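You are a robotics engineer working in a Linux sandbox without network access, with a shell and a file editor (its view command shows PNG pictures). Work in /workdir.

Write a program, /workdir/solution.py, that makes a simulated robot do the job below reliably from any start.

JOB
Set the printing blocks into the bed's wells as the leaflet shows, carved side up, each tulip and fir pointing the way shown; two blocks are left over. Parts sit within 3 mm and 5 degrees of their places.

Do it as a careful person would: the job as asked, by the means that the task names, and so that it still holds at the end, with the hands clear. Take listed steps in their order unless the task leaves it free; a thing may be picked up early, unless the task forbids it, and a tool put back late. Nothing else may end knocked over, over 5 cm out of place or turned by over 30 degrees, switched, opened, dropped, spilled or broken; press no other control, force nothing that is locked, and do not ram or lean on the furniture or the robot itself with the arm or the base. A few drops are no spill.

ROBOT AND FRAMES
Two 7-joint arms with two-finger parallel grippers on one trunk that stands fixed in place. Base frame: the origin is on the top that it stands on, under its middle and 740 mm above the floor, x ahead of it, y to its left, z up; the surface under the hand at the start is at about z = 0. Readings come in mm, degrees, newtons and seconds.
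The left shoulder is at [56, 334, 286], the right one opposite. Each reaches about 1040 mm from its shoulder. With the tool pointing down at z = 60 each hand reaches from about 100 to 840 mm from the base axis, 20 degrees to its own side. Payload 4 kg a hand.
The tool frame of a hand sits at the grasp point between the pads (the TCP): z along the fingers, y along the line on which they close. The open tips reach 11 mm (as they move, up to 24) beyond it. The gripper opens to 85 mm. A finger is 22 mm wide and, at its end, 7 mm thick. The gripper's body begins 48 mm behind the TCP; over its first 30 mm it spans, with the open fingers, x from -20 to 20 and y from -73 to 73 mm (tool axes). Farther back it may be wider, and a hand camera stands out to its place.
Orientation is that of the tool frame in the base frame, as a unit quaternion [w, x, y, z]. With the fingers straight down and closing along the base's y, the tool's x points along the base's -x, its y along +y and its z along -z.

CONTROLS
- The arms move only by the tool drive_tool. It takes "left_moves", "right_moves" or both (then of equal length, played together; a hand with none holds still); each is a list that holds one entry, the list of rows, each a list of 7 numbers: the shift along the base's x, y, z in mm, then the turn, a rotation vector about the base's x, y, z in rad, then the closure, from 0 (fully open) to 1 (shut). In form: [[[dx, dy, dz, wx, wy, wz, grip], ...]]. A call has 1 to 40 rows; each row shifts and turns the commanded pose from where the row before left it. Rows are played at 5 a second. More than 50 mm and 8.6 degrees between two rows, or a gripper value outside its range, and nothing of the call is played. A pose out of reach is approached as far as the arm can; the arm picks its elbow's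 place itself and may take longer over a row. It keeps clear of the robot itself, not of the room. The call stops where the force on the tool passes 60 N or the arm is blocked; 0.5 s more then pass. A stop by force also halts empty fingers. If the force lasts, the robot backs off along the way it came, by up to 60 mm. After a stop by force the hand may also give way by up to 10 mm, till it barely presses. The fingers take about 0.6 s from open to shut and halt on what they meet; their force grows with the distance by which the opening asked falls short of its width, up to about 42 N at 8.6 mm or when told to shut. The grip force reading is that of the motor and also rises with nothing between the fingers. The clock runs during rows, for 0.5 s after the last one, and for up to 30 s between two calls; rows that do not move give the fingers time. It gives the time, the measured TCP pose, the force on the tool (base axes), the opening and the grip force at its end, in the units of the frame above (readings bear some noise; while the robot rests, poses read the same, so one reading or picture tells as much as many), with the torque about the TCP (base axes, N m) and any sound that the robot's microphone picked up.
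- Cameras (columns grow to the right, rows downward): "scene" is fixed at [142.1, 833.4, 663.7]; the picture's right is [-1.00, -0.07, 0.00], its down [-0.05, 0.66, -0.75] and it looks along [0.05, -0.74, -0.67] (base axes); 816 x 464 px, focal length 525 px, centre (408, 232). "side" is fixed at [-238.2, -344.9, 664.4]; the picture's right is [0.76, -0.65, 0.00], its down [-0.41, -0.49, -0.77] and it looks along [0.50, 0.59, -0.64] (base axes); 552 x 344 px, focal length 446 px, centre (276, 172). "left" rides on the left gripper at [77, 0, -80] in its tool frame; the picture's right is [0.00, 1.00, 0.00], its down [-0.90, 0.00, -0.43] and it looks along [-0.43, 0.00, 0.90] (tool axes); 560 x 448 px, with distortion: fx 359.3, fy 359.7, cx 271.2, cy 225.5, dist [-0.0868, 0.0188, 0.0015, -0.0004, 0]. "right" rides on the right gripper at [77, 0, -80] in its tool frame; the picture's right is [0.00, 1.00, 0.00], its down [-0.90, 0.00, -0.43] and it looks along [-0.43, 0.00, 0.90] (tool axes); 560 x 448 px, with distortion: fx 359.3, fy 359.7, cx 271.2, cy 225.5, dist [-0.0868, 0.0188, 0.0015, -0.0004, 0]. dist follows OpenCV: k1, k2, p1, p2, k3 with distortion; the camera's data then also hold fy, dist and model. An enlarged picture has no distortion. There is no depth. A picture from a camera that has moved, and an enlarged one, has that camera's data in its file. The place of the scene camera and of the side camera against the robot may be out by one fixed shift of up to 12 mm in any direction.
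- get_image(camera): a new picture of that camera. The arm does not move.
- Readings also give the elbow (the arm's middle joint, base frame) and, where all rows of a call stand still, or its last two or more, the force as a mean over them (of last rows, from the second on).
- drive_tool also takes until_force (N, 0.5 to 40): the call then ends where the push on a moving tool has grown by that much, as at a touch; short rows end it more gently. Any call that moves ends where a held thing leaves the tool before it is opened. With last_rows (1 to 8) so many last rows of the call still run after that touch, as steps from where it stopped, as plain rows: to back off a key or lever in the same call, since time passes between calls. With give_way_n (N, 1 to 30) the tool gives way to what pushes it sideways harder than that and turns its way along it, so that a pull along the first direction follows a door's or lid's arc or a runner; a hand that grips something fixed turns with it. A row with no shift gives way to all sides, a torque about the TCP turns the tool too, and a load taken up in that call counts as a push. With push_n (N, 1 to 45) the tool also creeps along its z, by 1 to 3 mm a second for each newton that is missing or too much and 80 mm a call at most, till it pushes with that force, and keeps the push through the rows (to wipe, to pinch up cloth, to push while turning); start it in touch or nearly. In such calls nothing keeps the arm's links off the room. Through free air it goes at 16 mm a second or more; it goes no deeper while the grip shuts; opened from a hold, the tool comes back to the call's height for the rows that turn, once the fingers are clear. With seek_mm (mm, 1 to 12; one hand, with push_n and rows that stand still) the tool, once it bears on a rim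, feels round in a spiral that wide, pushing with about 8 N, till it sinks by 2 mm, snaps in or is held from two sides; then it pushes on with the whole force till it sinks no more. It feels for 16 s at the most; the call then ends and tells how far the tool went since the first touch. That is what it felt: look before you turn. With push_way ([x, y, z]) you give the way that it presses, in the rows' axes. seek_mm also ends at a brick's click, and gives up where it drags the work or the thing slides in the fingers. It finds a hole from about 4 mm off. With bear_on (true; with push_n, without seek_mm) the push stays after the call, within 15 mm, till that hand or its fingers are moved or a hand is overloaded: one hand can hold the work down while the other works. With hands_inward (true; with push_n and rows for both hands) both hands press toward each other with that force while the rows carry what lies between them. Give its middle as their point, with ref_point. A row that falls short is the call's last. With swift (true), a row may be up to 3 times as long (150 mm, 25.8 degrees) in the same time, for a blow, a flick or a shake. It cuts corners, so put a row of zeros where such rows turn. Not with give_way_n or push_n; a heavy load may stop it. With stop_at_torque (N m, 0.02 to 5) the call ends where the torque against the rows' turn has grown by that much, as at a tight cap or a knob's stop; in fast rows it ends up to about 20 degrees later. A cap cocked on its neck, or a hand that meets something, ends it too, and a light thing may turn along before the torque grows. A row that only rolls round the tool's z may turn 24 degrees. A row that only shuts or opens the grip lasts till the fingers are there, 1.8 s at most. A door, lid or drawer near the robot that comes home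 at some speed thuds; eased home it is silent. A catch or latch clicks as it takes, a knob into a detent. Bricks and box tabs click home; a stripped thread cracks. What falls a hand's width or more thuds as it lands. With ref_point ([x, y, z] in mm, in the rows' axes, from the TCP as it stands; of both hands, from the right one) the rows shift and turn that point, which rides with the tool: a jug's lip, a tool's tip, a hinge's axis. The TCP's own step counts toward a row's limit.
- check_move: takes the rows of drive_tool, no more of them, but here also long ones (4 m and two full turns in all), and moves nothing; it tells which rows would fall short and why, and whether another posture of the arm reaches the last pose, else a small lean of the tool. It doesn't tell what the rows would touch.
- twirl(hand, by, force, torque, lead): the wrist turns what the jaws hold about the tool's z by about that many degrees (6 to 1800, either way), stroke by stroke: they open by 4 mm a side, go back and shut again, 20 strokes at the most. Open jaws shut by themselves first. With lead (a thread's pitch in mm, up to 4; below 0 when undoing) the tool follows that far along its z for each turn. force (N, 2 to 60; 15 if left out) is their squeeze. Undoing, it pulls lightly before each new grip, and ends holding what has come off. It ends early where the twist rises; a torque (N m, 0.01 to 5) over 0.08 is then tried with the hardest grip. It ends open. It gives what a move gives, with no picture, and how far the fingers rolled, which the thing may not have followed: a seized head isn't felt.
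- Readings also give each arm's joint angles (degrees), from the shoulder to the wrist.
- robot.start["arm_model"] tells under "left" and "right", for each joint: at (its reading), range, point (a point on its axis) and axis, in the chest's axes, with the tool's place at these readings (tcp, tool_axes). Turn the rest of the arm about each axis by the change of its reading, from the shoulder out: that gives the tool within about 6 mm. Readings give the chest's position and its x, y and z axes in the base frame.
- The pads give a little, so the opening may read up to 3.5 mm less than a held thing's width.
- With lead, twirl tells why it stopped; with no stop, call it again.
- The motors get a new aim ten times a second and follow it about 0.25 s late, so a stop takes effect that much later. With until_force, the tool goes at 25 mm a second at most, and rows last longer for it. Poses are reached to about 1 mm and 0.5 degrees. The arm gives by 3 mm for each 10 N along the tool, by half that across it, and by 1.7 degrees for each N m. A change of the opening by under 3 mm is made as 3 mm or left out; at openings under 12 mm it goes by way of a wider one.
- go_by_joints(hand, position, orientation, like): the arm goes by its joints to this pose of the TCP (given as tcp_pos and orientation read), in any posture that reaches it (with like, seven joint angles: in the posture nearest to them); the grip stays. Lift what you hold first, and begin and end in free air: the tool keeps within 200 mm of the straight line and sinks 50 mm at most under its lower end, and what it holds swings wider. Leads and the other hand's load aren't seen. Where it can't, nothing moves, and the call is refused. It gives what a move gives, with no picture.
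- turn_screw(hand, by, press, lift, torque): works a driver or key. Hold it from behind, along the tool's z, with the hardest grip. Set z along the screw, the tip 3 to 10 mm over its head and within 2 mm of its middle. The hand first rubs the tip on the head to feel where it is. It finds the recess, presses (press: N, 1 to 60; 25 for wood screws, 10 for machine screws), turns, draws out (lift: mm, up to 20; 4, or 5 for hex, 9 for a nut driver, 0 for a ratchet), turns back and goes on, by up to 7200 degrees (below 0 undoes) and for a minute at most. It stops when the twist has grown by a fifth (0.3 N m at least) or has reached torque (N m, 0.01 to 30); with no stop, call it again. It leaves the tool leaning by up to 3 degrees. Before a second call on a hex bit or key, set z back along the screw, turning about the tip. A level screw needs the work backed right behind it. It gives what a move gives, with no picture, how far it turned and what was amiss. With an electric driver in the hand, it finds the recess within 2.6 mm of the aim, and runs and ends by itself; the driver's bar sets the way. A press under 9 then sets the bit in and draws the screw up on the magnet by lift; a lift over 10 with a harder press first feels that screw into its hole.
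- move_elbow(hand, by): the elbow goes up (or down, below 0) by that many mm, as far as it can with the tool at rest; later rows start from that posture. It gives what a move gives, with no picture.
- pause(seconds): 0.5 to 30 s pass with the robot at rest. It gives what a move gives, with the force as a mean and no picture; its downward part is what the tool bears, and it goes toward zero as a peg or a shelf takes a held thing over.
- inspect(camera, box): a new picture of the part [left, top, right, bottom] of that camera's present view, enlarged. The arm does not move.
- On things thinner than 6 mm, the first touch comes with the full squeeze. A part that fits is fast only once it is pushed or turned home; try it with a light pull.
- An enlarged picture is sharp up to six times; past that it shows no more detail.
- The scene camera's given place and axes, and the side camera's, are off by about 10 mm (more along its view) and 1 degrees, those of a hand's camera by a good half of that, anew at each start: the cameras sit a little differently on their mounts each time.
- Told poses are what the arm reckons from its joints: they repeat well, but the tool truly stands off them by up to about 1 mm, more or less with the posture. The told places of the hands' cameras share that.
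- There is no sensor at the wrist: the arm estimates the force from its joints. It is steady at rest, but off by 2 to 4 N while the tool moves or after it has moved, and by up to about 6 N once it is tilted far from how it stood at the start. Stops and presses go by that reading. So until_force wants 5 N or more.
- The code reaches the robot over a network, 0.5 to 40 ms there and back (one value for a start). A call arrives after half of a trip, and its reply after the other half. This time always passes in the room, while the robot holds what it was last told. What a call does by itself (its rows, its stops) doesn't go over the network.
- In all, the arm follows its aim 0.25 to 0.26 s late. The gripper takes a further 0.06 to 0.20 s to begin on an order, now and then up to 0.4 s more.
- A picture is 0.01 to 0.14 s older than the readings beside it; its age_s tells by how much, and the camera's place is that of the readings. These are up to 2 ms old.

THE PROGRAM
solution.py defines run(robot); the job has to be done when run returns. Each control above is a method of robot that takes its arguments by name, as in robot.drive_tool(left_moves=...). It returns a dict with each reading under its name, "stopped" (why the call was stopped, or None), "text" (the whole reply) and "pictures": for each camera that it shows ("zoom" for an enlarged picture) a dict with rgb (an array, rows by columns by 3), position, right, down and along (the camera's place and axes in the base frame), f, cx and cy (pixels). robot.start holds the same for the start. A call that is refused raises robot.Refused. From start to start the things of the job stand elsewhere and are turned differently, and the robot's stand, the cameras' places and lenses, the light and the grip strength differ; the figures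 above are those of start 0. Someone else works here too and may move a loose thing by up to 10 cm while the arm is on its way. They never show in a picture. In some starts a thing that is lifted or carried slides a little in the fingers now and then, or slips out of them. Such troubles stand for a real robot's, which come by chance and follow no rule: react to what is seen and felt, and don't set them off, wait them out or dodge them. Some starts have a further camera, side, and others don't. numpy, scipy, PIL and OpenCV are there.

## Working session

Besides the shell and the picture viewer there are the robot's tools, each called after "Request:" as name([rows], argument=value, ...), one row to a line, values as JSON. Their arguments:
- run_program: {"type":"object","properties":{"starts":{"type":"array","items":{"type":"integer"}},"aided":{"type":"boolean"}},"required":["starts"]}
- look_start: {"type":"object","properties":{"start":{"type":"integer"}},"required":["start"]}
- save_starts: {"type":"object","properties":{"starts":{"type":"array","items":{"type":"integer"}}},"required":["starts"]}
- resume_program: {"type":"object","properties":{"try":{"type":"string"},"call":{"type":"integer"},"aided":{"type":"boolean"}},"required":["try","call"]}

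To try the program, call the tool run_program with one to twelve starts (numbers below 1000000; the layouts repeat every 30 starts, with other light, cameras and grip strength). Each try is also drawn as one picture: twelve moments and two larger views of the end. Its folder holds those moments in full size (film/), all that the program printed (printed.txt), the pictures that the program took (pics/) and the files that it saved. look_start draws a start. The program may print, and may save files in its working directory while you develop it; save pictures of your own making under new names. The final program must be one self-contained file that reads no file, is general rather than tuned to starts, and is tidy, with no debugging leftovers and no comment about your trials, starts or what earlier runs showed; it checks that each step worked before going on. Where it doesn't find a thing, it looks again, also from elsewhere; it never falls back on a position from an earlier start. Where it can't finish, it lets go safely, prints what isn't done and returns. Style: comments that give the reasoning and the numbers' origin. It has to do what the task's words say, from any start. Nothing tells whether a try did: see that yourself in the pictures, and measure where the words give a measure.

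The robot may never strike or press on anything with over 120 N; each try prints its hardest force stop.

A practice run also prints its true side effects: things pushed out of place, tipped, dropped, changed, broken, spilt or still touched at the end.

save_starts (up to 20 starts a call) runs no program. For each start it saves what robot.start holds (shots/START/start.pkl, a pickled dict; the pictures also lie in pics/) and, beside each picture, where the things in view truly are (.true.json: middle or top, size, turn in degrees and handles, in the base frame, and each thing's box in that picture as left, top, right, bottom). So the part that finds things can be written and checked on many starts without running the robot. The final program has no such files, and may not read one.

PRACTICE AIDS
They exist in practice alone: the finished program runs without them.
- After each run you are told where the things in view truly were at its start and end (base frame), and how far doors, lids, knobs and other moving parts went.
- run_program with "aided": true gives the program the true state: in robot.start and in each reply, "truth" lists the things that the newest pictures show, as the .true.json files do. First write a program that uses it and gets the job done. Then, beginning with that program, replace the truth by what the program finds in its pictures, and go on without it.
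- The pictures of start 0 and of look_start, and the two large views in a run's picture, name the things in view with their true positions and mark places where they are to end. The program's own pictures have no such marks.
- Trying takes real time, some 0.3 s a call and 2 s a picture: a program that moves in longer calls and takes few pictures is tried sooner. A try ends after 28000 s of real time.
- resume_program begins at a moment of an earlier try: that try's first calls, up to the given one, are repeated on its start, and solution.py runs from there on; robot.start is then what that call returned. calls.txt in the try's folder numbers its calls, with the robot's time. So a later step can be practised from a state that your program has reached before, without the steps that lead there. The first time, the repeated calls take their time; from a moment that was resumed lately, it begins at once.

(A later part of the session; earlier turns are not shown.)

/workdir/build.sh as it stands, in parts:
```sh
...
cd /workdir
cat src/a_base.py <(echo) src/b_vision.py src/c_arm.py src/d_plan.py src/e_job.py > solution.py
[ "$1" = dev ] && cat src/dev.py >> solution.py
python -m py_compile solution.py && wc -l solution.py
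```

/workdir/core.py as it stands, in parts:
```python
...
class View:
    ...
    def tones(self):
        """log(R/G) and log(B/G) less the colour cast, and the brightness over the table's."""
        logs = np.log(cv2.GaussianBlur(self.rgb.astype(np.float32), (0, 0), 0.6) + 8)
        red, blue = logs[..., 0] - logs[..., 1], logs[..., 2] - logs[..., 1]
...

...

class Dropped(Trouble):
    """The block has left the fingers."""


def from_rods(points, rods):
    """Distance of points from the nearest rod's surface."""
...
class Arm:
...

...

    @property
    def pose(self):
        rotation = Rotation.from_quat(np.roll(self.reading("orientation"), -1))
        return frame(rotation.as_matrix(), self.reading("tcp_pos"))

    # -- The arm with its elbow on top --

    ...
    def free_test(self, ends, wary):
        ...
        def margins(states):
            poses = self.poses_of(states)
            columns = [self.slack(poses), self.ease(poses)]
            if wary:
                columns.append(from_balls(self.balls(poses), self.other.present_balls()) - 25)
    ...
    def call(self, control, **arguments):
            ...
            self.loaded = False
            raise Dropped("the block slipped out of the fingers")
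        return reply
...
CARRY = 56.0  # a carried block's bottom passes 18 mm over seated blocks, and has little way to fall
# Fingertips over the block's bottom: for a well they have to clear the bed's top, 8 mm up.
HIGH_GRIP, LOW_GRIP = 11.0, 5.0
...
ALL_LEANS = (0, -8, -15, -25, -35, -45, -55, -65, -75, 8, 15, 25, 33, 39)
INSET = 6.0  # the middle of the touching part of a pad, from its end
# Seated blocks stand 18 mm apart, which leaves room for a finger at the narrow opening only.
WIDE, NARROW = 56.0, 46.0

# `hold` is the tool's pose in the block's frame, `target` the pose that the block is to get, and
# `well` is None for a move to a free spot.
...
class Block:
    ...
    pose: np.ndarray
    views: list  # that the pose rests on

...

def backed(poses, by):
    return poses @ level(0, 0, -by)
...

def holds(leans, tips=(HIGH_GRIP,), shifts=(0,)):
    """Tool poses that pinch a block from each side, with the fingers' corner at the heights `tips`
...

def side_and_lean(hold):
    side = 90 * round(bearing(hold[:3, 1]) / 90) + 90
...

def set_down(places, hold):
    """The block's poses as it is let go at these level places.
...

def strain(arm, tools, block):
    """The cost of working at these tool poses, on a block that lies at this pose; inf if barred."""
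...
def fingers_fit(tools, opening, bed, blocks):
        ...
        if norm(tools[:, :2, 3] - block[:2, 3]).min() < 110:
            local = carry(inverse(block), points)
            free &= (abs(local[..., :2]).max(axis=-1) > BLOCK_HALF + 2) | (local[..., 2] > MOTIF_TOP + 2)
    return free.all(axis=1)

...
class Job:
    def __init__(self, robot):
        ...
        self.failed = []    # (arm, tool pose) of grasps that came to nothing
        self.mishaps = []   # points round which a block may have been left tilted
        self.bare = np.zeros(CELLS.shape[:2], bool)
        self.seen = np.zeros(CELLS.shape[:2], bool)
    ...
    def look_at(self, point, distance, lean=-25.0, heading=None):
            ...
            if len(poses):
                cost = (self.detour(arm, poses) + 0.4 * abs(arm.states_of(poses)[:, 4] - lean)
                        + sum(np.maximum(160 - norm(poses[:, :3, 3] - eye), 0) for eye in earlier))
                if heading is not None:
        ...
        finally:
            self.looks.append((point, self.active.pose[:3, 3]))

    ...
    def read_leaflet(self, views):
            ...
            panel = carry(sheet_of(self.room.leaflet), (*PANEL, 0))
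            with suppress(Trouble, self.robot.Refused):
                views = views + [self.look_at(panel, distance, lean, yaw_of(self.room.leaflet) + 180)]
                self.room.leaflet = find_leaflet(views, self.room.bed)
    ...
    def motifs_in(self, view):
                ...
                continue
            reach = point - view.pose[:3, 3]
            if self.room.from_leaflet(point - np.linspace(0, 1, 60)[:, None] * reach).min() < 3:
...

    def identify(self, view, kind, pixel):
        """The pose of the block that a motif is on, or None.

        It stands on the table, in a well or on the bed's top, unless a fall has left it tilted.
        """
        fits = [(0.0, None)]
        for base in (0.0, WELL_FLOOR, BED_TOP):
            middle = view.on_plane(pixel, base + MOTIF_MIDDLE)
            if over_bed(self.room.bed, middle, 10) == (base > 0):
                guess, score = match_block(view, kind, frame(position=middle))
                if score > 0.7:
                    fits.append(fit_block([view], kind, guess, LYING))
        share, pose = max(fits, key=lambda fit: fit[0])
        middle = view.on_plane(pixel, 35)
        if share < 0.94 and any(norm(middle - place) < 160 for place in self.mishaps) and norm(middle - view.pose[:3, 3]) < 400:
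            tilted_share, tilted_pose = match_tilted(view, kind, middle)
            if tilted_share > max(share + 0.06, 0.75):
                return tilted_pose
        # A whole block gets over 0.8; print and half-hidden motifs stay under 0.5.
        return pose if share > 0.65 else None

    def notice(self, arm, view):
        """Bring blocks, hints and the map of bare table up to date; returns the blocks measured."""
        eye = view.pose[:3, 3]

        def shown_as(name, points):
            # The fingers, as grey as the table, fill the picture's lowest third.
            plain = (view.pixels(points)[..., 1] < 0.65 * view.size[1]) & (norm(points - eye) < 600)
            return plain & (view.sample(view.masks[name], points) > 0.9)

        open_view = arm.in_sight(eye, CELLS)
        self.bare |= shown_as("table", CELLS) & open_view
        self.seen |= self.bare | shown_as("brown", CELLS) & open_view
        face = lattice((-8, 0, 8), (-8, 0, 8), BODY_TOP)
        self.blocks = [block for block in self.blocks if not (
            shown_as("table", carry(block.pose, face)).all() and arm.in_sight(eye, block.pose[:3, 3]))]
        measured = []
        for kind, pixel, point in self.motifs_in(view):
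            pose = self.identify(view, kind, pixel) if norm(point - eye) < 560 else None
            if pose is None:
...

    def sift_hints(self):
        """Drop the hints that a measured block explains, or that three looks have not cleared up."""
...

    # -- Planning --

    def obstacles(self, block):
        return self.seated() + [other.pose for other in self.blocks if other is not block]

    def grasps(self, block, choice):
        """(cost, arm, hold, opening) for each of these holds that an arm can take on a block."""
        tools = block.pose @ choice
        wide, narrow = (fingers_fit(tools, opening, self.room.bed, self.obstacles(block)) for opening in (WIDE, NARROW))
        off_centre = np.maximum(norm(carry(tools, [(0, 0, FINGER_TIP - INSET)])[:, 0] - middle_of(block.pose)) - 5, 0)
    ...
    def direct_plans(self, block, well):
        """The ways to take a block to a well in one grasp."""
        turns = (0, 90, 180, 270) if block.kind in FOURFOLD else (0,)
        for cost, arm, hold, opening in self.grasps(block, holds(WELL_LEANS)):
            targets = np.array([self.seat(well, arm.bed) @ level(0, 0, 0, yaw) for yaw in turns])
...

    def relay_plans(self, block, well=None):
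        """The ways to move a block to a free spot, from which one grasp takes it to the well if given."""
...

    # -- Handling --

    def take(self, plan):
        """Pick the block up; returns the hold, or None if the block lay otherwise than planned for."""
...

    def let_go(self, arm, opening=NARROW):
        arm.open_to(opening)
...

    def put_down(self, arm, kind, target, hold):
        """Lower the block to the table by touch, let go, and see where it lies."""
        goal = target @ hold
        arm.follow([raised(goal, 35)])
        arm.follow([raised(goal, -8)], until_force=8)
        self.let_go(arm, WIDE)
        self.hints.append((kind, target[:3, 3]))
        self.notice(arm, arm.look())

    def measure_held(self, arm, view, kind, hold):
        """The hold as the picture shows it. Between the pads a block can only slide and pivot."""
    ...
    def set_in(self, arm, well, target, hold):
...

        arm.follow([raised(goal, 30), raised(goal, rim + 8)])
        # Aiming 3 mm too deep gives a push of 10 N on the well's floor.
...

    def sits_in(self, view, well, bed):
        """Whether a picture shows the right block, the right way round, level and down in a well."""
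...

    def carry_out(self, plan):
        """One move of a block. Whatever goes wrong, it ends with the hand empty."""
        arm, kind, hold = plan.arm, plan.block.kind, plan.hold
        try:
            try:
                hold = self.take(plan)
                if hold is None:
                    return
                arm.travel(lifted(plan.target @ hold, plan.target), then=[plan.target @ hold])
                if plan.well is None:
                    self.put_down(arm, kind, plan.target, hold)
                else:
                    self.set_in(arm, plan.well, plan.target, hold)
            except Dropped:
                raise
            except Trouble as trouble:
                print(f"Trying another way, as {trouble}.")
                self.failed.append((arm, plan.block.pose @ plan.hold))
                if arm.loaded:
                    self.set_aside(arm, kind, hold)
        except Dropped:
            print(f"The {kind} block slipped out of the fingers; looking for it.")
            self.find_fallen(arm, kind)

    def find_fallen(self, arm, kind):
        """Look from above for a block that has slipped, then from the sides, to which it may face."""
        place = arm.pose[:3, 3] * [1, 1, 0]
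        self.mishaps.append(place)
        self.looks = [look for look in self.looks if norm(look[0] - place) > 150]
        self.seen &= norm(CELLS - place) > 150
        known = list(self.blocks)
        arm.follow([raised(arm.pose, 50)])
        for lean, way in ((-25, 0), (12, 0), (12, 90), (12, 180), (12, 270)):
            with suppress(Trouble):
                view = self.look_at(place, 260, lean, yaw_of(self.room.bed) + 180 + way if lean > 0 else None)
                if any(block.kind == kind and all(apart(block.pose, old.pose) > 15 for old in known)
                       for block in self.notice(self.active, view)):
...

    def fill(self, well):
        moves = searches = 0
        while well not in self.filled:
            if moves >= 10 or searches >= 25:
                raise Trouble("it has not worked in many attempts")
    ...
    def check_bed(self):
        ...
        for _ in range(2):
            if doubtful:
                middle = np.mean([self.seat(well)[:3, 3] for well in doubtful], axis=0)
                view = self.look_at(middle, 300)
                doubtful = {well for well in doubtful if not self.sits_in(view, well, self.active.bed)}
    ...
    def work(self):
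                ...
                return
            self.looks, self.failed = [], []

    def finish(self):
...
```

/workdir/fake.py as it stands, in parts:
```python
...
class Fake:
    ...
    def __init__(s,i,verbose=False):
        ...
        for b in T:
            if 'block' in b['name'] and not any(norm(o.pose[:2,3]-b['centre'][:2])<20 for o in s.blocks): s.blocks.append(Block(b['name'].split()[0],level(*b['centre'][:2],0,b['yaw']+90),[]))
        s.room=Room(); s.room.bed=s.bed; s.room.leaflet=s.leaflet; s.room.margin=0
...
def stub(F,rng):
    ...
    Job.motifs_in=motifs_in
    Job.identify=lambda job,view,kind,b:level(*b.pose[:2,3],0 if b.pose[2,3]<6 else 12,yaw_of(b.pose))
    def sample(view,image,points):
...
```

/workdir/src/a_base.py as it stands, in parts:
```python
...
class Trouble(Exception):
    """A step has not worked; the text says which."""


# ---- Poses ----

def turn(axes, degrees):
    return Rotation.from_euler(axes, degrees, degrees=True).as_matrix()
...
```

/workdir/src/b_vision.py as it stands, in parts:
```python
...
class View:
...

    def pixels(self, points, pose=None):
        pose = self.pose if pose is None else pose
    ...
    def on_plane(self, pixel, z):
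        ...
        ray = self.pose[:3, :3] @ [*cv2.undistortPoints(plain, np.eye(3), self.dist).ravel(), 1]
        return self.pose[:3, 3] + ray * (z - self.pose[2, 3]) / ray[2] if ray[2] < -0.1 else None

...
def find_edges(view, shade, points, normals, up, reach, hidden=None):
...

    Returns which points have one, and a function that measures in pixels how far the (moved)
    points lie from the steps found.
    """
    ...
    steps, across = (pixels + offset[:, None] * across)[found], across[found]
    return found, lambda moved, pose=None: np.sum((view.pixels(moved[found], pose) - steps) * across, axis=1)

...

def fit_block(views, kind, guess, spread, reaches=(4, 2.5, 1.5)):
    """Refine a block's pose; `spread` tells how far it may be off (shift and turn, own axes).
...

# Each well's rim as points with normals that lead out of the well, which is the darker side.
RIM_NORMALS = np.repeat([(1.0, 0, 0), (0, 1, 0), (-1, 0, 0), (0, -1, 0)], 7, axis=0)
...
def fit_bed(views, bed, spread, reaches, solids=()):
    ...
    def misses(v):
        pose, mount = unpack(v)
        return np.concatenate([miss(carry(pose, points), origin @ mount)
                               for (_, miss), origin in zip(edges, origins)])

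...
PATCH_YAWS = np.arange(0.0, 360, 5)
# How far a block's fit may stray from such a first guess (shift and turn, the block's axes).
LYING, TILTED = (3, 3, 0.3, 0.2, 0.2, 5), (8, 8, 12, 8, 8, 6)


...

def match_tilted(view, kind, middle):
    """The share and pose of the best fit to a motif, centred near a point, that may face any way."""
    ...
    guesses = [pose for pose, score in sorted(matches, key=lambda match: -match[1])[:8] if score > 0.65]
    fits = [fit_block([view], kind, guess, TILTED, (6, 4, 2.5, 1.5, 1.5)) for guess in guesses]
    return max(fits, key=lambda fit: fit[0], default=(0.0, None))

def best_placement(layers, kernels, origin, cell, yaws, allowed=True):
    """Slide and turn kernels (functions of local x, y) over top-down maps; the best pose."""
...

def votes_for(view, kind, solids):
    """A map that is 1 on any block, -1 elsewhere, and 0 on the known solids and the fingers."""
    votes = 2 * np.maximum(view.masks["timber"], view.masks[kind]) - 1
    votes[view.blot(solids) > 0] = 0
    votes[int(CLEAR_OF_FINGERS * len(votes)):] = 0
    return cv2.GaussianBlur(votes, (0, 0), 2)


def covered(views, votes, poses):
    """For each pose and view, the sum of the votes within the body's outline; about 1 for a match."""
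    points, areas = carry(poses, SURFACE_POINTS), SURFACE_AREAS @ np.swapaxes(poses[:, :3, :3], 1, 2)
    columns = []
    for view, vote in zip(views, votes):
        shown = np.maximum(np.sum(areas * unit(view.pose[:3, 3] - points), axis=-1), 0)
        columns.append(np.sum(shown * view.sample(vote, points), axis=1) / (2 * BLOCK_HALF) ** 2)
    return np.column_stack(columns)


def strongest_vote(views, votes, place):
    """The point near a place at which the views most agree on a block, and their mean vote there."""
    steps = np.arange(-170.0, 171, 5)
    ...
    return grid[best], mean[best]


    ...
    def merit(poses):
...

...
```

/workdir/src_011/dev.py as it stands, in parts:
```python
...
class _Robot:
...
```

View /workdir/v/a.png

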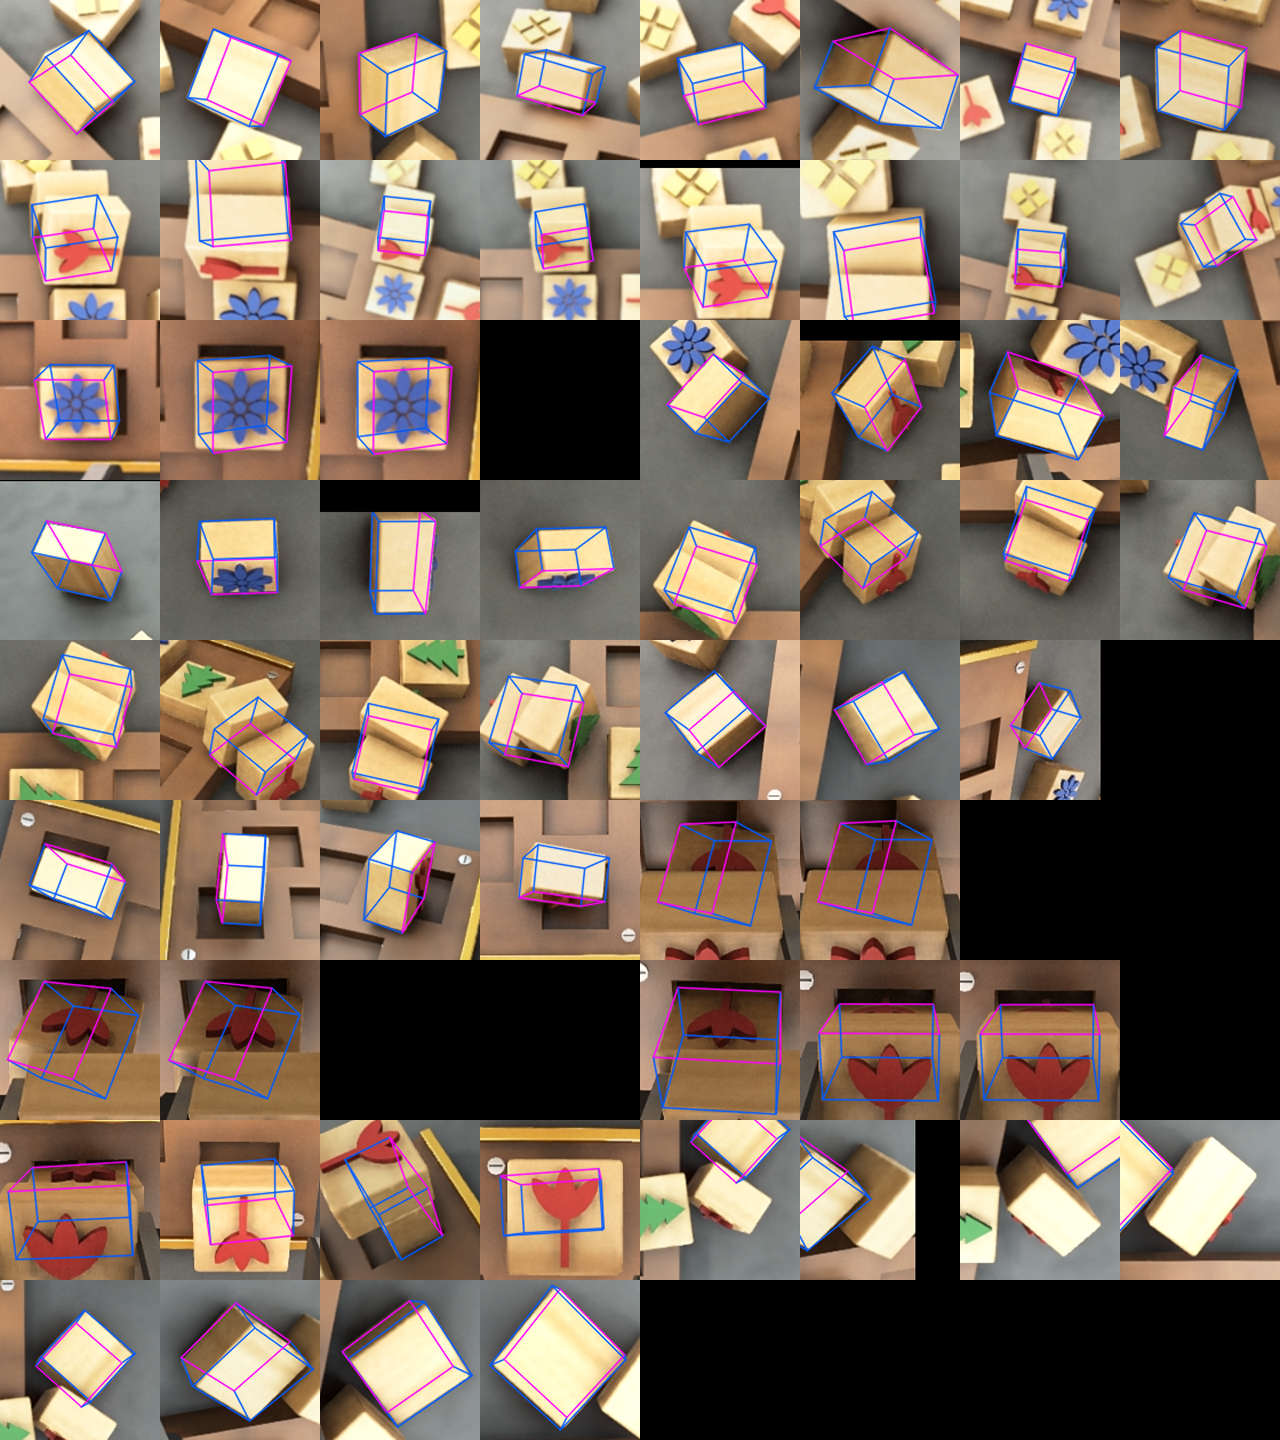

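```bash
cd /workdir && python - <<'E'
import re
def sub(s,a,b,n=1):
    assert s.count(a)>=1,a
    assert n!=1 or s.count(a)==1,a
    return s.replace(a,b)
def between(s,a,b,new):
    i=s.index(a); j=s.index(b,i) if b else len(s)
    return s[:i]+new+s[j:]

# ---------- vision
p='src/b_vision.py'; s=open(p).read()
s=between(s,'def fit_block(views','# Each well\'s rim','''def fit_block(view, kind, guess, spread, reaches=(4, 2.5, 1.5)):
    """Refine a block's pose; `spread` tells how far it may be off (shift and turn, own axes).

    Returns the share of the motif's outline that lies on edges of the picture, and the pose.
    """
    def misses(v):
        return miss(carry(guess @ nudge(v[:6]), points + v[6] * normals))

    values = np.zeros(7)  # the last is a swelling of the outline, which takes up blur and glare
    for reach in reaches:
        pose = guess @ nudge(values[:6])
        points, normals = motif_silhouette(kind, carry(inverse(pose), view.eye))
        if len(points) < 12:
            return 0.0, pose
        _, miss = find_edges(view, view.shades[MOTIF_CHANNEL[kind]], carry(pose, points + values[6] * normals),
                             normals @ pose[:3, :3].T, pose[:3, 2], reach)
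        values = settle(misses, values, [*spread, 0.25], reach)
    return np.sum(abs(misses(values)) < 0.7) / len(points), guess @ nudge(values[:6])


''')
s=sub(s,'''    def pixels(self, points, pose=None):''','''    @property
    def eye(self):
        return self.pose[:3, 3]

    def pixels(self, points, pose=None):''')
s=sub(s,"return self.pose[:3, 3] + ray * (z - self.pose[2, 3]) / ray[2]","return self.eye + ray * (z - self.eye[2]) / ray[2]")
s=sub(s,'''# How far a block's fit may stray from such a first guess (shift and turn, the block's axes).
LYING, TILTED = (3, 3, 0.3, 0.2, 0.2, 5), (8, 8, 12, 8, 8, 6)
''','')
s=between(s,'def match_tilted','def best_placement','')
s=between(s,'def votes_for',None,'''def votes_for(view, kind, solids):
    """A map that is 1 on a block of this kind, -1 elsewhere, and 0 on known solids and the fingers."""
    votes = 2 * np.maximum(view.masks["timber"], view.masks[kind]) - 1
    votes[view.blot(solids) > 0] = 0
    votes[int(CLEAR_OF_FINGERS * len(votes)):] = 0
    return cv2.GaussianBlur(votes, (0, 0), 1.5)


def strongest_vote(views, votes, place):
    """The point near a place at which the views most agree on a block, and their summed vote there."""
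    steps = np.arange(-200.0, 201, 5)
    grid = np.vstack([lattice(place[0] + steps, place[1] + steps, z) for z in range(12, 60, 7)])
    total = sum(view.sample(cv2.GaussianBlur(vote, (0, 0), 10), grid) for view, vote in zip(views, votes))
    # One view leaves the height open; the slight bias then picks a middling one.
    best = np.unravel_index((total - 0.005 * abs(grid[..., 2] - 25)).argmax(), total.shape)
    return grid[best], total[best]


def covered(views, votes, poses, middle):
    """For each pose, the votes on the pixels within the body's outline; a face at `middle` gives 1."""
    points, areas = carry(poses, SURFACE_POINTS), SURFACE_AREAS @ np.swapaxes(poses[:, :3, :3], 1, 2)
    total = 0.0
    for view, vote in zip(views, votes):
        rays = view.eye - points
        seen_as = np.maximum(np.sum(areas * rays, axis=-1), 0) / norm(rays) ** 3
        total += np.sum(seen_as * view.sample(vote, points), axis=1) * (norm(view.eye - middle) / 2 / BLOCK_HALF) ** 2
    return total / len(views)


def agreement(views, votes, pose):
    """From -1 to 1: how well the pixels that can tell bear out a body at this pose."""
    pro, both = (covered(views, maps, pose[None], middle_of(pose))[0] for maps in (votes, np.abs(votes)))
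    return pro / max(both, 0.2)


def overlap(poses, bed, blocks):
    """By how much bodies at these poses would cut into the table, the bed or other blocks."""
    half = np.array([BLOCK_HALF, BLOCK_HALF, BODY_TOP / 2])
    points = carry(poses, np.array(list(product((-1, 0, 1), repeat=3))) * half + BODY_MIDDLE)
    from_wells = abs(carry(inverse(bed), points)[..., None, :2] - WELLS).max(axis=-1).min(axis=-1)
    floor = np.where(from_wells < WELL_HALF + 1.5, WELL_FLOOR, BED_TOP) * over_bed(bed, points, -2)
    depths = [(half - abs(carry(inverse(block), points) - BODY_MIDDLE)).min(axis=-1)
              for block in blocks if apart(block, poses[0]) < 90]
    return np.max([floor - points[..., 2], *depths], axis=(0, 2))


def fit_body(views, votes, middle, bed, blocks):
    """The pose near a point at which a block's body covers most votes and cuts into nothing."""
    def merit(poses):
        return covered(views, votes, poses, middle) - 0.02 * np.maximum(overlap(poses, bed, blocks) - 1, 0)

    dice = np.random.default_rng(0)
    poses = frame(Rotation.random(1200, random_state=0).as_matrix(), middle) @ frame(position=-BODY_MIDDLE)
    merits = covered(views, votes, poses, middle)
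    # The best starts are each improved by random steps, which shrink from 3 mm and 7.5 degrees.
    for step, count in zip(np.geomspace(1, 0.06, 30), np.geomspace(40, 4, 30).astype(int)):
        poses = poses[np.argsort(-merits)[:count]]
        steps = step * dice.normal(size=(400 // count, count, 6)) * [3, 3, 3, 7.5, 7.5, 7.5]
        steps[0] = 0
        trials = poses @ about_middle(nudge(steps.reshape(-1, 6))).reshape(-1, count, 4, 4)
        merits = merit(trials.reshape(-1, 4, 4)).reshape(-1, count)
        poses, merits = trials[merits.argmax(axis=0), np.arange(count)], merits.max(axis=0)
    return poses[merits.argmax()]


def with_motif(views, votes, kind, pose):
    """Of the eight poses that give the same body, the one whose carved face best fits the views."""
    face = lattice(np.arange(-17.0, 18), np.arange(-17.0, 18), MOTIF_MIDDLE)
    expected = 1 + on_motif(kind, face)

    def evidence(guess):
        # A face that is seen to be blank counts a little against itself, and so for the other one.
        points = carry(guess, face)
        return sum(max(unit(view.eye - guess[:3, 3]) @ guess[:3, 2], 0) ** 0.5
                   * np.mean((expected * view.sample(view.masks[kind], points) - 0.1) * abs(view.sample(vote, points)))
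                   for view, vote in zip(views, votes))

    return max(pose @ about_middle(frame(turn("ZX", list(product((0, 90, 180, 270), (0, 180)))))), key=evidence)
''')
s=sub(s,'''    Returns which points have one, and a function that measures in pixels how far the (moved)
    points lie from the steps found.''','''    Returns a function that measures in pixels how far the (moved) points lie from the steps found.''')
s=sub(s,"return found, lambda moved","return lambda moved")
s=sub(s,"        _, miss = find_edges(view, view.shades[MOTIF_CHANNEL[kind]], carry(pose, points + values[6] * normals),\n                             normals","        miss = find_edges(view, view.shades[MOTIF_CHANNEL[kind]], carry(pose, points + values[6] * normals),\n                          normals")
s=sub(s,'''        return np.concatenate([miss(carry(pose, points), origin @ mount)
                               for (_, miss), origin in zip(edges, origins)])''','''        return np.concatenate([miss(carry(pose, points), origin @ mount) for miss, origin in zip(edges, origins)])''')
open(p,'w').write(s)

# ---------- arm
p='src/c_arm.py'; s=open(p).read()
s=sub(s,'''class Dropped(Trouble):
    """The block has left the fingers."""


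''','')
s=sub(s,'raise Dropped("the block slipped out of the fingers")','raise Astray("it slipped out of the fingers")')
s=sub(s,'''            columns = [self.slack(poses), self.ease(poses)]
''','''            # A block on its side stands higher than `slack` reckons, so a route doesn't dip.
            columns = [self.slack(poses), self.ease(poses), states[:, 2] - min(*ends[:, 2], 110 if self.loaded else 85)]
''')
open(p,'w').write(s)
p='src/a_base.py'; s=open(p).read()
s=sub(s,'''    """A step has not worked; the text says which."""
''','''    """A step has not worked; the text says which."""


class Astray(Exception):
    """A block is neither in the fingers nor at a known place; the text says why."""
''')
open(p,'w').write(s)

# ---------- grasps
p='src/d_plan.py'; s=open(p).read()
s=between(s,'# Fingertips over','# `hold` is','''INSET = 6.0  # the middle of the touching part of a pad, from its end
# Seated blocks stand 18 mm apart, which leaves room for a finger at the narrow opening only.
WIDE, NARROW = 56.0, 46.0

''')
s=between(s,'    views: list','def backed','''    seen_from: float  # the camera's distance; the nearer, the better the pose


''')
s=between(s,'def holds','def side_and_lean','''def holds(leans, pinches):
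    """Tool poses that pinch a block from each side. A negative lean lifts the camera.

    `pinches(lean)` lists places for the pads: along the block's faces, and up from its bottom.
    """
    side, lean, along, height = np.array([(side, lean, *pinch) for side in (0, 90, 180, 270)
                                          for lean in leans for pinch in pinches(np.radians(lean))]).T
    rotations = turn("ZY", np.column_stack([side, lean])) @ DOWN
    places = np.column_stack([along * np.cos(np.radians(side)), along * np.sin(np.radians(side)), height])
    return frame(rotations, places - (FINGER_TIP - INSET) * rotations[:, :, 2])


# For a well the fingers' corners stay 11 mm up the block, 3 mm over the bed's top; and at a lean
# over 12 degrees the camera sees the held block too flatly to measure it.
WELL_HOLDS = holds((0, -15, -25, -35, 12),
                   lambda lean: [(0, 11 + INSET * np.cos(lean) + FINGER_WIDTH / 2 * abs(np.sin(lean)))])
# Holds from all round, for a block that has fallen or that lies hard by the arm's own base.
ALL_HOLDS = holds(np.arange(-27, 28) * 6.5, lambda _: product((0, -8, 8, -15, 15), (6.5, 11.5, 17)))


''')
s=between(s,'def set_down','def strain','''def release(hold):
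    """The block's pose over a level place as it is let go from a hold, and the cost of that way.

    So low, the hand can lean only from -45 to 30 degrees. But a block that stands on an edge drops
    onto its bottom from up to 57 degrees, and onto its side from up to 30. One that is upside down
    is therefore laid on its side first.
    """
    side, lean = side_and_lean(hold)
    for rest, leeway in ((0, 46), (90, 20), (-90, 20), (180, 46)):
        wanted = wrap(lean + rest)
        hand = np.clip(wanted, -45, 30)
        if abs(wanted - hand) <= leeway:
            break
    rotation = turn("ZYZ", (side, hand - lean, -side))
    lowest = (BLOCK_CORNERS @ rotation.T)[:, 2].min()
    pose = frame(rotation, [0, 0, -lowest] - rotation @ BODY_MIDDLE * [1, 1, 0])
    clear = carry(pose @ hold, finger_points(2 * BLOCK_HALF))[:, 2].min() > 2
    return pose, abs(rest) + 0.5 * abs(wanted - hand) if clear else np.inf


''')
s=sub(s,'''            local = carry(inverse(block), points)
            free &= (abs(local[..., :2]).max(axis=-1) > BLOCK_HALF + 2) | (local[..., 2] > MOTIF_TOP + 2)
''','''            local = abs(carry(inverse(block), points) - [0, 0, MOTIF_TOP / 2])
            free &= (local - [BLOCK_HALF, BLOCK_HALF, MOTIF_TOP / 2]).max(axis=-1) > 2
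''')
open(p,'w').write(s)

# ---------- job
p='src/e_job.py'; s=open(p).read()
s=sub(s,"        self.mishaps = []   # points round which a block may have been left tilted\n","        self.mishaps = []   # (kind, point) where a block went astray\n")
s=sub(s,'''                cost = (self.detour(arm, poses) + 0.4 * abs(arm.states_of(poses)[:, 4] - lean)
                        + sum(np.maximum(160 - norm(poses[:, :3, 3] - eye), 0) for eye in earlier))''','''                cost = (self.detour(arm, poses) + 0.4 * abs(arm.states_of(poses)[:, 4] - lean)
                        + sum(0.5 * np.maximum(200 - norm((poses @ arm.eye)[:, :3, 3] - eye), 0) for eye in earlier))''')
s=sub(s,"self.looks.append((point, self.active.pose[:3, 3]))","self.looks.append((point, (self.active.pose @ self.active.eye)[:3, 3]))")
s=sub(s,"reach = point - view.pose[:3, 3]","reach = point - view.eye")
s=between(s,'    def identify','    def sift_hints','''    def identify(self, view, kind, pixel):
        """The share and pose of the best fit of a level block: on the table, in a well or on the bed."""
        fits = [(0.0, None)]
        for base in (0.0, WELL_FLOOR, BED_TOP):
            middle = view.on_plane(pixel, base + MOTIF_MIDDLE)
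            if over_bed(self.room.bed, middle, 10) == (base > 0):
                guess, score = match_block(view, kind, frame(position=middle))
                if score > 0.7:
                    fits.append(fit_block(view, kind, guess, (3, 3, 0.3, 0.2, 0.2, 5)))
        return max(fits, key=lambda fit: fit[0])

    def notice(self, arm, view, strict=False):
        """Bring blocks, hints and the map of bare table up to date; returns the blocks measured."""
        def shown_as(name, points):
            plain = (view.pixels(points)[..., 1] < CLEAR_OF_FINGERS * view.size[1]) & (norm(points - view.eye) < 600)
            return plain & (view.sample(view.masks[name], points) > 0.9) & arm.in_sight(view.eye, points)

        self.bare |= shown_as("table", CELLS)
        self.seen |= self.bare | shown_as("brown", CELLS)
        core = lattice((-8, 0, 8), (-8, 0, 8)) + BODY_MIDDLE
        self.blocks = [block for block in self.blocks if not shown_as("table", carry(block.pose, core)).all()]
        measured = []
        for kind, pixel, point in self.motifs_in(view):
            share, pose = self.identify(view, kind, pixel) if norm(point - view.eye) < 560 else (0.0, None)
            fallen = any(norm(middle_of(block.pose) - point) < 40 and not is_level(block.pose) for block in self.blocks)
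            # A level block gets over 0.8, one that is a little tilted less, print and half a motif under 0.5.
            if share < (0.85 if strict or fallen else 0.65):
                self.hints.append((kind, point))
                continue
            block = Block(kind, pose, norm(view.eye - pose[:3, 3]))
            same = [old for old in self.blocks if norm(middle_of(old.pose) - middle_of(pose)) < 22]
            if not any(old.kind == kind and old.seen_from < 0.7 * block.seen_from and apart(old.pose, pose) < 5
                       for old in same):
                self.blocks = [old for old in self.blocks if old not in same] + [block]
                measured.append(block)
        self.sift_hints()
        return measured

''')
s=sub(s,'''    # -- Planning --

    def obstacles(self, block):
        return self.seated() + [other.pose for other in self.blocks if other is not block]
''','''    def obstacles(self, block=None):
        return self.seated() + [other.pose for other in self.blocks if other is not block]

    def votes(self, views, kind):
        """Maps of the wood that no known block, nor the leaflet, nor the bed's brass explains."""
        sheet = lattice(np.linspace(-8, SHEET_LENGTH, 20), np.linspace(-SHEET_HALF - 8, SHEET_HALF + 8, 20))
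        brass = np.array(list(product((-BED_BACK - 2, BED_FRONT + 1), np.linspace(-BED_SIDE, BED_SIDE, 11), (0, 22))))
        solids = [carry(sheet_of(self.room.leaflet), sheet.reshape(-1, 3)), carry(self.room.bed, brass),
                  *(carry(pose, BLOCK_CORNERS) for pose in self.obstacles())]
        return [votes_for(view, kind, solids) for view in views]

    def locate(self, kind, place):
        """Find a block that has gone astray near a place: by its motif if level, else by its outline."""
        self.looks = [look for look in self.looks if norm(look[0] - place) > 200]
        self.seen &= norm(CELLS - place) > 150
        views, aim = [], place
        for _ in range(8):
            with suppress(Trouble):
                views.append(self.look_at(aim, 320 if aim is place else 260, 0))
                self.notice(self.active, views[-1], strict=True)
                point, strength = strongest_vote(views, self.votes(views, kind), place)
                aim = point if strength > 0.25 + 0.15 * len(views) else place
                if aim is place:
                    near = any(block.kind == kind and norm(block.pose[:3, 3] - place) < 150 for block in self.blocks)
                    if len(views) >= (2 if near else 4):
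                        return
                    continue
                close = [view for view in views
                         if view.shows(aim, 20) and view.pixels(aim)[1] < CLEAR_OF_FINGERS * view.size[1]]
                if len(close) >= 4:
                    votes = self.votes(close, kind)
                    pose = fit_body(close, votes, aim, self.room.bed, self.obstacles())
                    if agreement(close, votes, pose) > 0.7:
                        self.blocks.append(Block(kind, with_motif(close, votes, kind, pose), 400.0))
                        self.sift_hints()
                        return

    # -- Planning --
''')
s=sub(s,'''        tools = block.pose @ choice
        wide,''','''        choice = choice[(block.pose @ choice)[:, 2, 2] < -0.6]
        tools = block.pose @ choice
        wide,''')
s=sub(s,'''        turns = (0, 90, 180, 270) if block.kind in FOURFOLD else (0,)
        for cost, arm, hold, opening in self.grasps(block, holds(WELL_LEANS)):''','''        turns = (0, 90, 180, 270) if block.kind in FOURFOLD else (0,)
        for cost, arm, hold, opening in self.grasps(block, WELL_HOLDS):''')
s=between(s,'    def relay_plans','    # -- Handling','''    def varied_grasps(self, block):
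        """The best few grasps for setting a block down elsewhere, no two of them much alike."""
        chosen = []
        for cost, arm, hold, opening in sorted(((cost + release(hold)[1], arm, hold, opening) for cost, arm, hold, opening
                                                in self.grasps(block, ALL_HOLDS)), key=lambda grasp: grasp[0]):
            if len(chosen) == 10 or cost == np.inf:
                break
            if all(other[1] is not arm or angle_between(other[2], hold) > 10 for other in chosen):
                chosen.append((cost, arm, hold, opening))
        return chosen

    def relay_plans(self, block, well=None):
        """The ways to move a block to a free spot, from which one grasp takes it to the well if given."""
        firsts = self.varied_grasps(block)
        ends = [release(hold)[0] for _, _, hold, _ in firsts]
        seconds = []
        for arm in self.arms if well is not None else ():
            seat = self.seat(well, arm.bed)
            seconds += [(arm, hold, seat @ hold) for hold in WELL_HOLDS[strain(arm, seat @ WELL_HOLDS, seat) == 0]]
        for spot in self.free_spots(block.pose, self.room.bed)[:250] if firsts else ():
            places = np.array([level(*spot, yaw) for yaw in range(0, 360, 30)])
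            totals = np.array([cost + arm.effort((block.pose @ hold)[None], places @ end @ hold)
                               + strain(arm, places @ end @ hold, places) for (cost, arm, hold, _), end in zip(firsts, ends)])
            if well is not None and np.isfinite(totals).any():
                totals += np.min([np.full(len(places), np.inf)] + [
                    arm.effort(places @ hold, tool[None]) + strain(arm, places @ hold, places)
                    + 0.3 * abs(arm.states_of(tool[None])[0, 4]) for arm, hold, tool in seconds], axis=0)
            first, index = np.unravel_index(totals.argmin(), totals.shape)
            if np.isfinite(totals[first, index]):
                _, arm, hold, opening = firsts[first]
                yield Plan(30 + totals[first, index], arm, block, hold, opening, places[index] @ ends[first], None)

    def best_plan(self, blocks, well):
        """The cheapest move of one of these blocks: to the well or toward it, else just out of the way."""
        fitting = [block for block in blocks if block.kind == self.pattern[well][0] and is_level(block.pose)
                   and all(apart(other, self.seat(well)) > 48 for other in self.obstacles(block))]
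        plans = [plan for block in fitting for plan in self.direct_plans(block, well)]
        if min((plan.cost for plan in plans), default=np.inf) > 70:
            for block in blocks:
                plans += islice(self.relay_plans(block, well if block in fitting else None), 12)
        return min(plans, key=lambda plan: plan.cost, default=None)

    def plan_for(self, well):
        """The next move toward filling a well, or None if no known block will do. Fallen blocks come first."""
        strays = [block for block in self.blocks if block.kind in dict(self.pattern)
                  and (over_bed(self.room.bed, middle_of(block.pose)) or not is_level(block.pose))]
        plan = self.best_plan(strays, well)
        if plan:
            return plan
        if any(apart(other, self.seat(well)) <= 48 for other in self.obstacles()):
            raise Trouble("a block that can't be grasped lies over the well")
        return self.best_plan([block for block in self.blocks if block.kind == self.pattern[well][0]], well)

''')
s=between(s,'    def take','    def let_go','''    def confirm(self, arm, old):
        """The block as a last picture from over it shows it, since someone may have moved it."""
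        view = arm.look()
        self.blocks.remove(old)
        if is_level(old.pose):
            for block in self.notice(arm, view):
                if block.kind == old.kind and apart(block.pose, old.pose) < 15:
                    if block.kind in FOURFOLD:
                        block.pose = turned_like(block.pose, old.pose)
                    return block
        elif agreement([view], self.votes([view], old.kind), old.pose) > 0.6:
            self.blocks.append(old)
            return old
        raise Astray("it was not seen in its place")

    def take(self, plan):
        """Pick the block up; returns the hold."""
        arm = plan.arm
        self.active, arm.closure = arm, 1 - plan.opening / 85
        tool = plan.block.pose @ plan.hold
        arm.travel(backed(tool, HOVER), then=[tool, lifted(tool, plan.block.pose)])
        block = self.confirm(arm, plan.block)
        tool = block.pose @ plan.hold
        if (angle_between(block.pose, plan.block.pose) > 12
                or not fingers_fit(tool[None], plan.opening, self.room.bed, self.obstacles(block))[0]):
            raise Trouble("the block lies otherwise than planned for")
        self.blocks.remove(block)
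        if not (arm.follow([backed(tool, 35), tool], until_force=12) and arm.grip()):
            self.let_go(arm, plan.opening)
            raise Astray("the fingers missed it")
        hold = pinched(inverse(block.pose) @ arm.pose)
        arm.follow([lifted(arm.pose, block.pose)])
        return hold

''')
s=between(s,'    def put_down','    def measure_held','''    def put_down(self, arm, kind, target, hold):
        """Lower the block to the table by touch, let go, and see where it lies."""
        goal = target @ hold
        arm.follow([raised(goal, 35)])
        arm.follow([raised(goal, -8)], until_force=8)
        self.let_go(arm, WIDE)
        if not any(block.kind == kind and apart(block.pose, target) < 50 for block in self.notice(arm, arm.look())):
            raise Astray("it is not seen carved side up")

''')
s=s.replace('fit_block([view],','fit_block(view,')
s=between(s,'        arm.follow([raised(goal, 30), raised','    def sits_in','''        def give_up(reason):
            arm.follow([raised(goal, CARRY - WELL_FLOOR)])
            raise Trouble(reason)

        if not arm.follow([raised(goal, 30), raised(goal, rim + 8)], until_force=20):
            give_up("something stands over the well")
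        # Aiming 3 mm too deep gives a push of 10 N on the well's floor.
        arm.follow([raised(goal, rim + 2), raised(goal, -3)], until_force=20)
        # The chamfers are too rough to guide a block by themselves: rock it in, else feel round.
        remedies = [dict(arm.moves(ROCKING), push_n=12), dict(arm.moves(np.zeros((3, 6))), push_n=10, seek_mm=4)]
        while not is_home():
            if not remedies:
                give_up("the block did not go into its well")
            arm.call("drive_tool", **remedies.pop(0), push_way=[0, 0, -1])
        self.let_go(arm)
        view = arm.look()
        if not self.sits_in(view, well, arm.bed):
            raise Astray("it is not seen sitting in its well")
        self.filled.add(well)
        self.notice(arm, view)

''')
s=between(s,'    def carry_out','    def fill','''    def carry_out(self, plan):
        """One move of a block. Whatever goes wrong, it ends with the hand empty."""
        arm, kind, hold = plan.arm, plan.block.kind, plan.hold
        try:
            try:
                hold = self.take(plan)
                arm.travel(lifted(plan.target @ hold, plan.target), then=[plan.target @ hold])
                if plan.well is None:
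                    self.put_down(arm, kind, plan.target, hold)
                else:
                    self.set_in(arm, plan.well, plan.target, hold)
                return
            except Trouble as trouble:
                print(f"Trying another way, as {trouble}.")
                if arm.loaded:
                    self.set_aside(arm, kind, hold)
        except Astray as reason:
            print(f"Looking for the {kind} block, as {reason}.")
            self.mishaps.append((kind, arm.pose[:3, 3] * [1, 1, 0]))
            arm.follow([raised(arm.pose, 30)])
            self.locate(*self.mishaps[-1])
        self.failed.append((arm, plan.block.pose @ plan.hold))

    def set_aside(self, arm, kind, hold):
        """Put the held block on the nearest free spot that the arm gets to."""
        held = arm.pose @ inverse(hold)
        places = [level(*spot, yaw) for spot in self.free_spots(held, held)[:60] for yaw in range(0, 360, 45)]
        targets = np.reshape(places, (-1, 4, 4)) @ release(hold)[0]
        costs = arm.effort(arm.pose[None], targets @ hold) + 10 * strain(arm, targets @ hold, targets)
        for target in targets[np.argsort(costs)][np.sort(costs) < np.inf][:24:4]:
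            with suppress(Trouble):
                arm.travel(lifted(target @ hold, target), then=[target @ hold])
                return self.put_down(arm, kind, target, hold)
        raise Trouble("there is no place to put the block down")

''')
s=sub(s,"if moves >= 10 or searches >= 25:","if moves >= 20 or searches >= 25:")
s=sub(s,'''        if doubtful:
            self.notice(self.active, view)
''','''        self.mishaps += [(self.pattern[well][0], self.seat(well)[:3, 3]) for well in doubtful]
''')
s=sub(s,'''            self.looks, self.failed = [], []
''','''            lacking = {kind for well, (kind, _) in enumerate(self.pattern) if well not in self.filled}
            for kind, place in self.mishaps[::-1]:
                if kind in lacking and not any(block.kind == kind for block in self.blocks):
                    self.locate(kind, place)
            self.looks, self.failed = [], []
''')
s=s.replace("with suppress(Trouble, self.robot.Refused):\n                if arm.","with suppress(Astray, self.robot.Refused):\n                if arm.")
open(p,'w').write(s)
E
grep -n "Dropped\|LYING\|TILTED\|set_down\|\.views" src/*.py fake.py; ./build.sh && cp solution.py core.py && python -m pyflakes solution.py
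```

```text
1841 solution.py
python3.13: No module named pyflakes
```

```bash
cd /workdir && python - <<'E'
def sub(s,a,b):
    assert a in s,a
    return s.replace(a,b)
p='src/e_job.py'; s=open(p).read()
s=sub(s,"if kind in lacking and not any(block.kind == kind for block in self.blocks):","if kind in lacking:")
open(p,'w').write(s)
p='src/dev.py'; s=open(p).read()
s=sub(s,"* 3)[:4]]]})","* 3)[:3]]]})")
s=sub(s,'''_wrap(Job, "take", lambda r, *a: "None" if r is None else None)''','''_wrap(Job, "take", lambda *a: None)
_wrap(globals(), "fit_body", lambda r, views, *a: "%d views middle %s tilt %.0f" % (len(views), middle_of(r), tilt_of(r)))
_wrap(globals(), "agreement", lambda r, *a: "%.2f" % r)
_wrap(globals(), "with_motif", lambda r, *a: "centre %s tilt %.0f" % (carry(r, (0, 0, 13)), tilt_of(r)))
_wrap(globals(), "strongest_vote", lambda r, views, *a: "%d views %s %.2f" % (len(views), r[0], r[1]))
_locate = Job.locate
def _loc(job, kind, place):
    first = len(_LOG); _say("LOCATE", kind, place); _locate(job, kind, place)
    _CASES.append(dict(kind=kind, place=place, pics=list(range(first, len(_LOG))), blocks=[(b.kind, b.pose) for b in job.blocks], seated=job.seated()))
    _say("LOCATED", [b.kind[0] + _xyz(b.pose) for b in job.blocks if norm(b.pose[:3, 3] - place) < 200 and b.kind == kind], "TRUTH",
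         [(t["centre"], t["tilt"]) for t in (_LOG[-1]["truth"] or []) if t["name"].startswith(kind) and norm(t["centre"] - place) < 200 and (t["tilt"] or t["centre"][2] != 25)])
Job.locate = _loc
def print(*a, _print=print, **k):
    _print(*a, **k)
    if not k: _say("PRINT", *a)''')
s=sub(s,"_HELD = []","_HELD = []; _CASES = []")
s=sub(s,"held=_HELD,","held=_HELD, cases=_CASES,")
s=sub(s,"lambda r, job, *a: \"%s | known","lambda r, job, *a, **k: \"%s | known")
s=sub(s,'''_wrap(globals(), "fit_block", lambda r, *a, **k: _J.update(fit=r))''','''_wrap(globals(), "fit_block", lambda r, *a, **k: _J.update(fit=r))
_wrap(Job, "identify", lambda r, job, view, kind, pixel: None if r[0] > 0.85 or r[0] < 0.4 else "%s share %.2f %s" % (kind, r[0], _xyz(r[1])))''')
open(p,'w').write(s)
p='fake.py'; s=open(p).read()
s=sub(s,"b['yaw']+90),[]))","b['yaw']+90),0))")
s=sub(s,"Job.identify=lambda job,view,kind,b:level(*b.pose[:2,3],0 if b.pose[2,3]<6 else 12,yaw_of(b.pose))","Job.identify=lambda job,view,kind,b:(1.0,level(*b.pose[:2,3],0 if b.pose[2,3]<6 else 12,yaw_of(b.pose)))")
open(p,'w').write(s)
p='t10.py'; s=open(p).read()
s=sub(s,"pose=fit_body(views,votes,m,sunk_fn(bed,allb))","pose=fit_body(views,votes,m,bed,allb)")
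s=sub(s,"with_motif(views,[carry(b,BLOCK_CORNERS) for b in allb],kind,pose)","with_motif(views,votes,kind,pose)")
s=sub(s,"covered(views,votes,pose[None])[0]","'agree %.2f'%agreement(views,votes,pose),[round(agreement([a],[b],pose),2) for a,b in zip(views,votes)]")
open(p,'w').write(s)
E
./build.sh && cp solution.py core.py && python t10.py 4 | sed 's/np.float64//g; s/np.float32//g' | cut -c1-220
```

```text
1841 solution.py
3 ('t', (505.0, 333.0, 22.0), 139) [13, 15, 14, 17] peak [ 0. -5. -3.] 3.71 err [-0.43 -1.18  1.13] tilt 142 agree 0.98 [(1.0), (1.0), (1.0), (0.9)] 4.1s
3 ('t', (504.0, 333.0, 23.0), 133) [30, 35, 34, 32] peak [-5.  0.  3.] 3.89 err [-1.61 -0.72  1.56] tilt 138 agree 0.99 [(0.99), (0.98), (1.0), (0.98)] 3.0s
3 ('t', (486.0, 326.0, 42.0), 43) [40, 41, 186, 183] peak [ 15.  10. -16.] 3.67 err [ 8.94 10.56 -2.21] tilt 152 agree 0.99 [(0.96), (1.0), (0.99), (1.0)] 3.8s
3 ('t', (504.0, 348.0, 19.0), 90) [40, 41, 42, 144] peak [ -5. -10.   7.] 3.77 err [ -9.84 -11.48  22.24] tilt 146 agree 0.99 [(0.97), (1.0), (1.0), (0.99)] 2.6s
5 ('r', (375.0, 18.0, 29.0), 16) [20, 22, 21] peak [ 0. -5. -3.] 2.33 err [ 0.19  7.14 17.59] tilt 18 agree 0.97 [(0.97), (0.99), (0.97)] 2.4s
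8 ('t', (513.0, -341.0, 19.0), 90) [54, 138, 123, 55] peak [-5.  5.  0.] 3.48 err [ 0.03 -1.12  1.49] tilt 90 agree 0.99 [(0.99), (1.0), (0.99), (0.99)] 3.7s
8 ('r', (508.0, -433.0, 19.0), 90) [131, 138, 145, 133] peak [0. 5. 7.] 3.76 err [-0.28 -0.05  0.43] tilt 88 agree 0.97 [(1.0), (0.93), (0.98), (0.98)] 2.8s
8 ('t', (512.0, -344.0, 19.0), 90) [143, 146, 147, 144] peak [-5. 10.  7.] 3.97 err [-6.9  12.05 16.53] tilt 144 agree 0.98 [(1.0), (0.97), (1.0), (0.95)] 3.9s
8 ('f', (498.0, -320.0, 39.0), 82) [143, 146, 147, 144] peak [  5. -10. -13.] 3.98 err [  6.45 -11.15  -6.05] tilt 167 agree 0.98 [(1.0), (0.98), (1.0), (0.96)] 3.0s
19 ('t', (535.0, -325.0, 13.0), 180) [12, 14, 51] peak [5. 0. 6.] 2.83 err [0.64 0.46 3.55] tilt 172 agree 0.96 [(0.99), (1.0), (0.87)] 2.8s
19 ('t', (384.0, -145.0, 36.0), 88) [17, 19, 21, 18] peak [ 10. -10.  -3.] 2.67 err [-0.01  0.48 -0.17] tilt 92 agree 0.78 [(1.0), (1.0), (0.95), (-0.08)] 3.0s
19 ('t', (390.0, -146.0, 39.0), 90) [24, 25] peak [  0.  10. -13.] 1.56 err [-0.88  1.95 -2.6 ] tilt 157 agree 0.92 [(0.92), (0.92)] 1.6s
19 ('t', (387.0, -135.0, 35.0), 89) [36, 37] peak [ 0.  5. -9.] 1.68 err [1.55 1.31 1.12] tilt 93 agree 0.99 [(0.99), (0.99)] 1.6s
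19 ('t', (384.0, -133.0, 31.0), 90) [38, 43, 42] peak [  0.   0. -12.] 0.84 err [ 2.22 -0.32  1.01] tilt 94 agree 0.87 [(1.0), (0.17), (0.07)] 2.7s
19 ('t', (387.0, -130.0, 31.0), 90) [44, 56, 60, 48] peak [  5.   0. -19.] 0.80 err [-1.89  1.13  0.93] tilt 90 agree 0.36 [(0.32), (-0.01), (1.0), (0.0)] 3.2s
19 ('t', (506.0, -342.0, 19.0), 90) [179, 183, 180, 182] peak [35. 20.  7.] 3.98 err [35.73 19.83 -2.23] tilt 173 agree 0.99 [(0.99), (0.99), (0.99), (1.0)] 4.4s
19 ('t', (541.0, -322.0, 13.0), 180) [179, 183, 180, 182] peak [ 0.  0. 13.] 3.98 err [ 0.73 -0.17  3.77] tilt 173 agree 0.99 [(0.99), (0.99), (0.99), (1.0)] 3.4s
```

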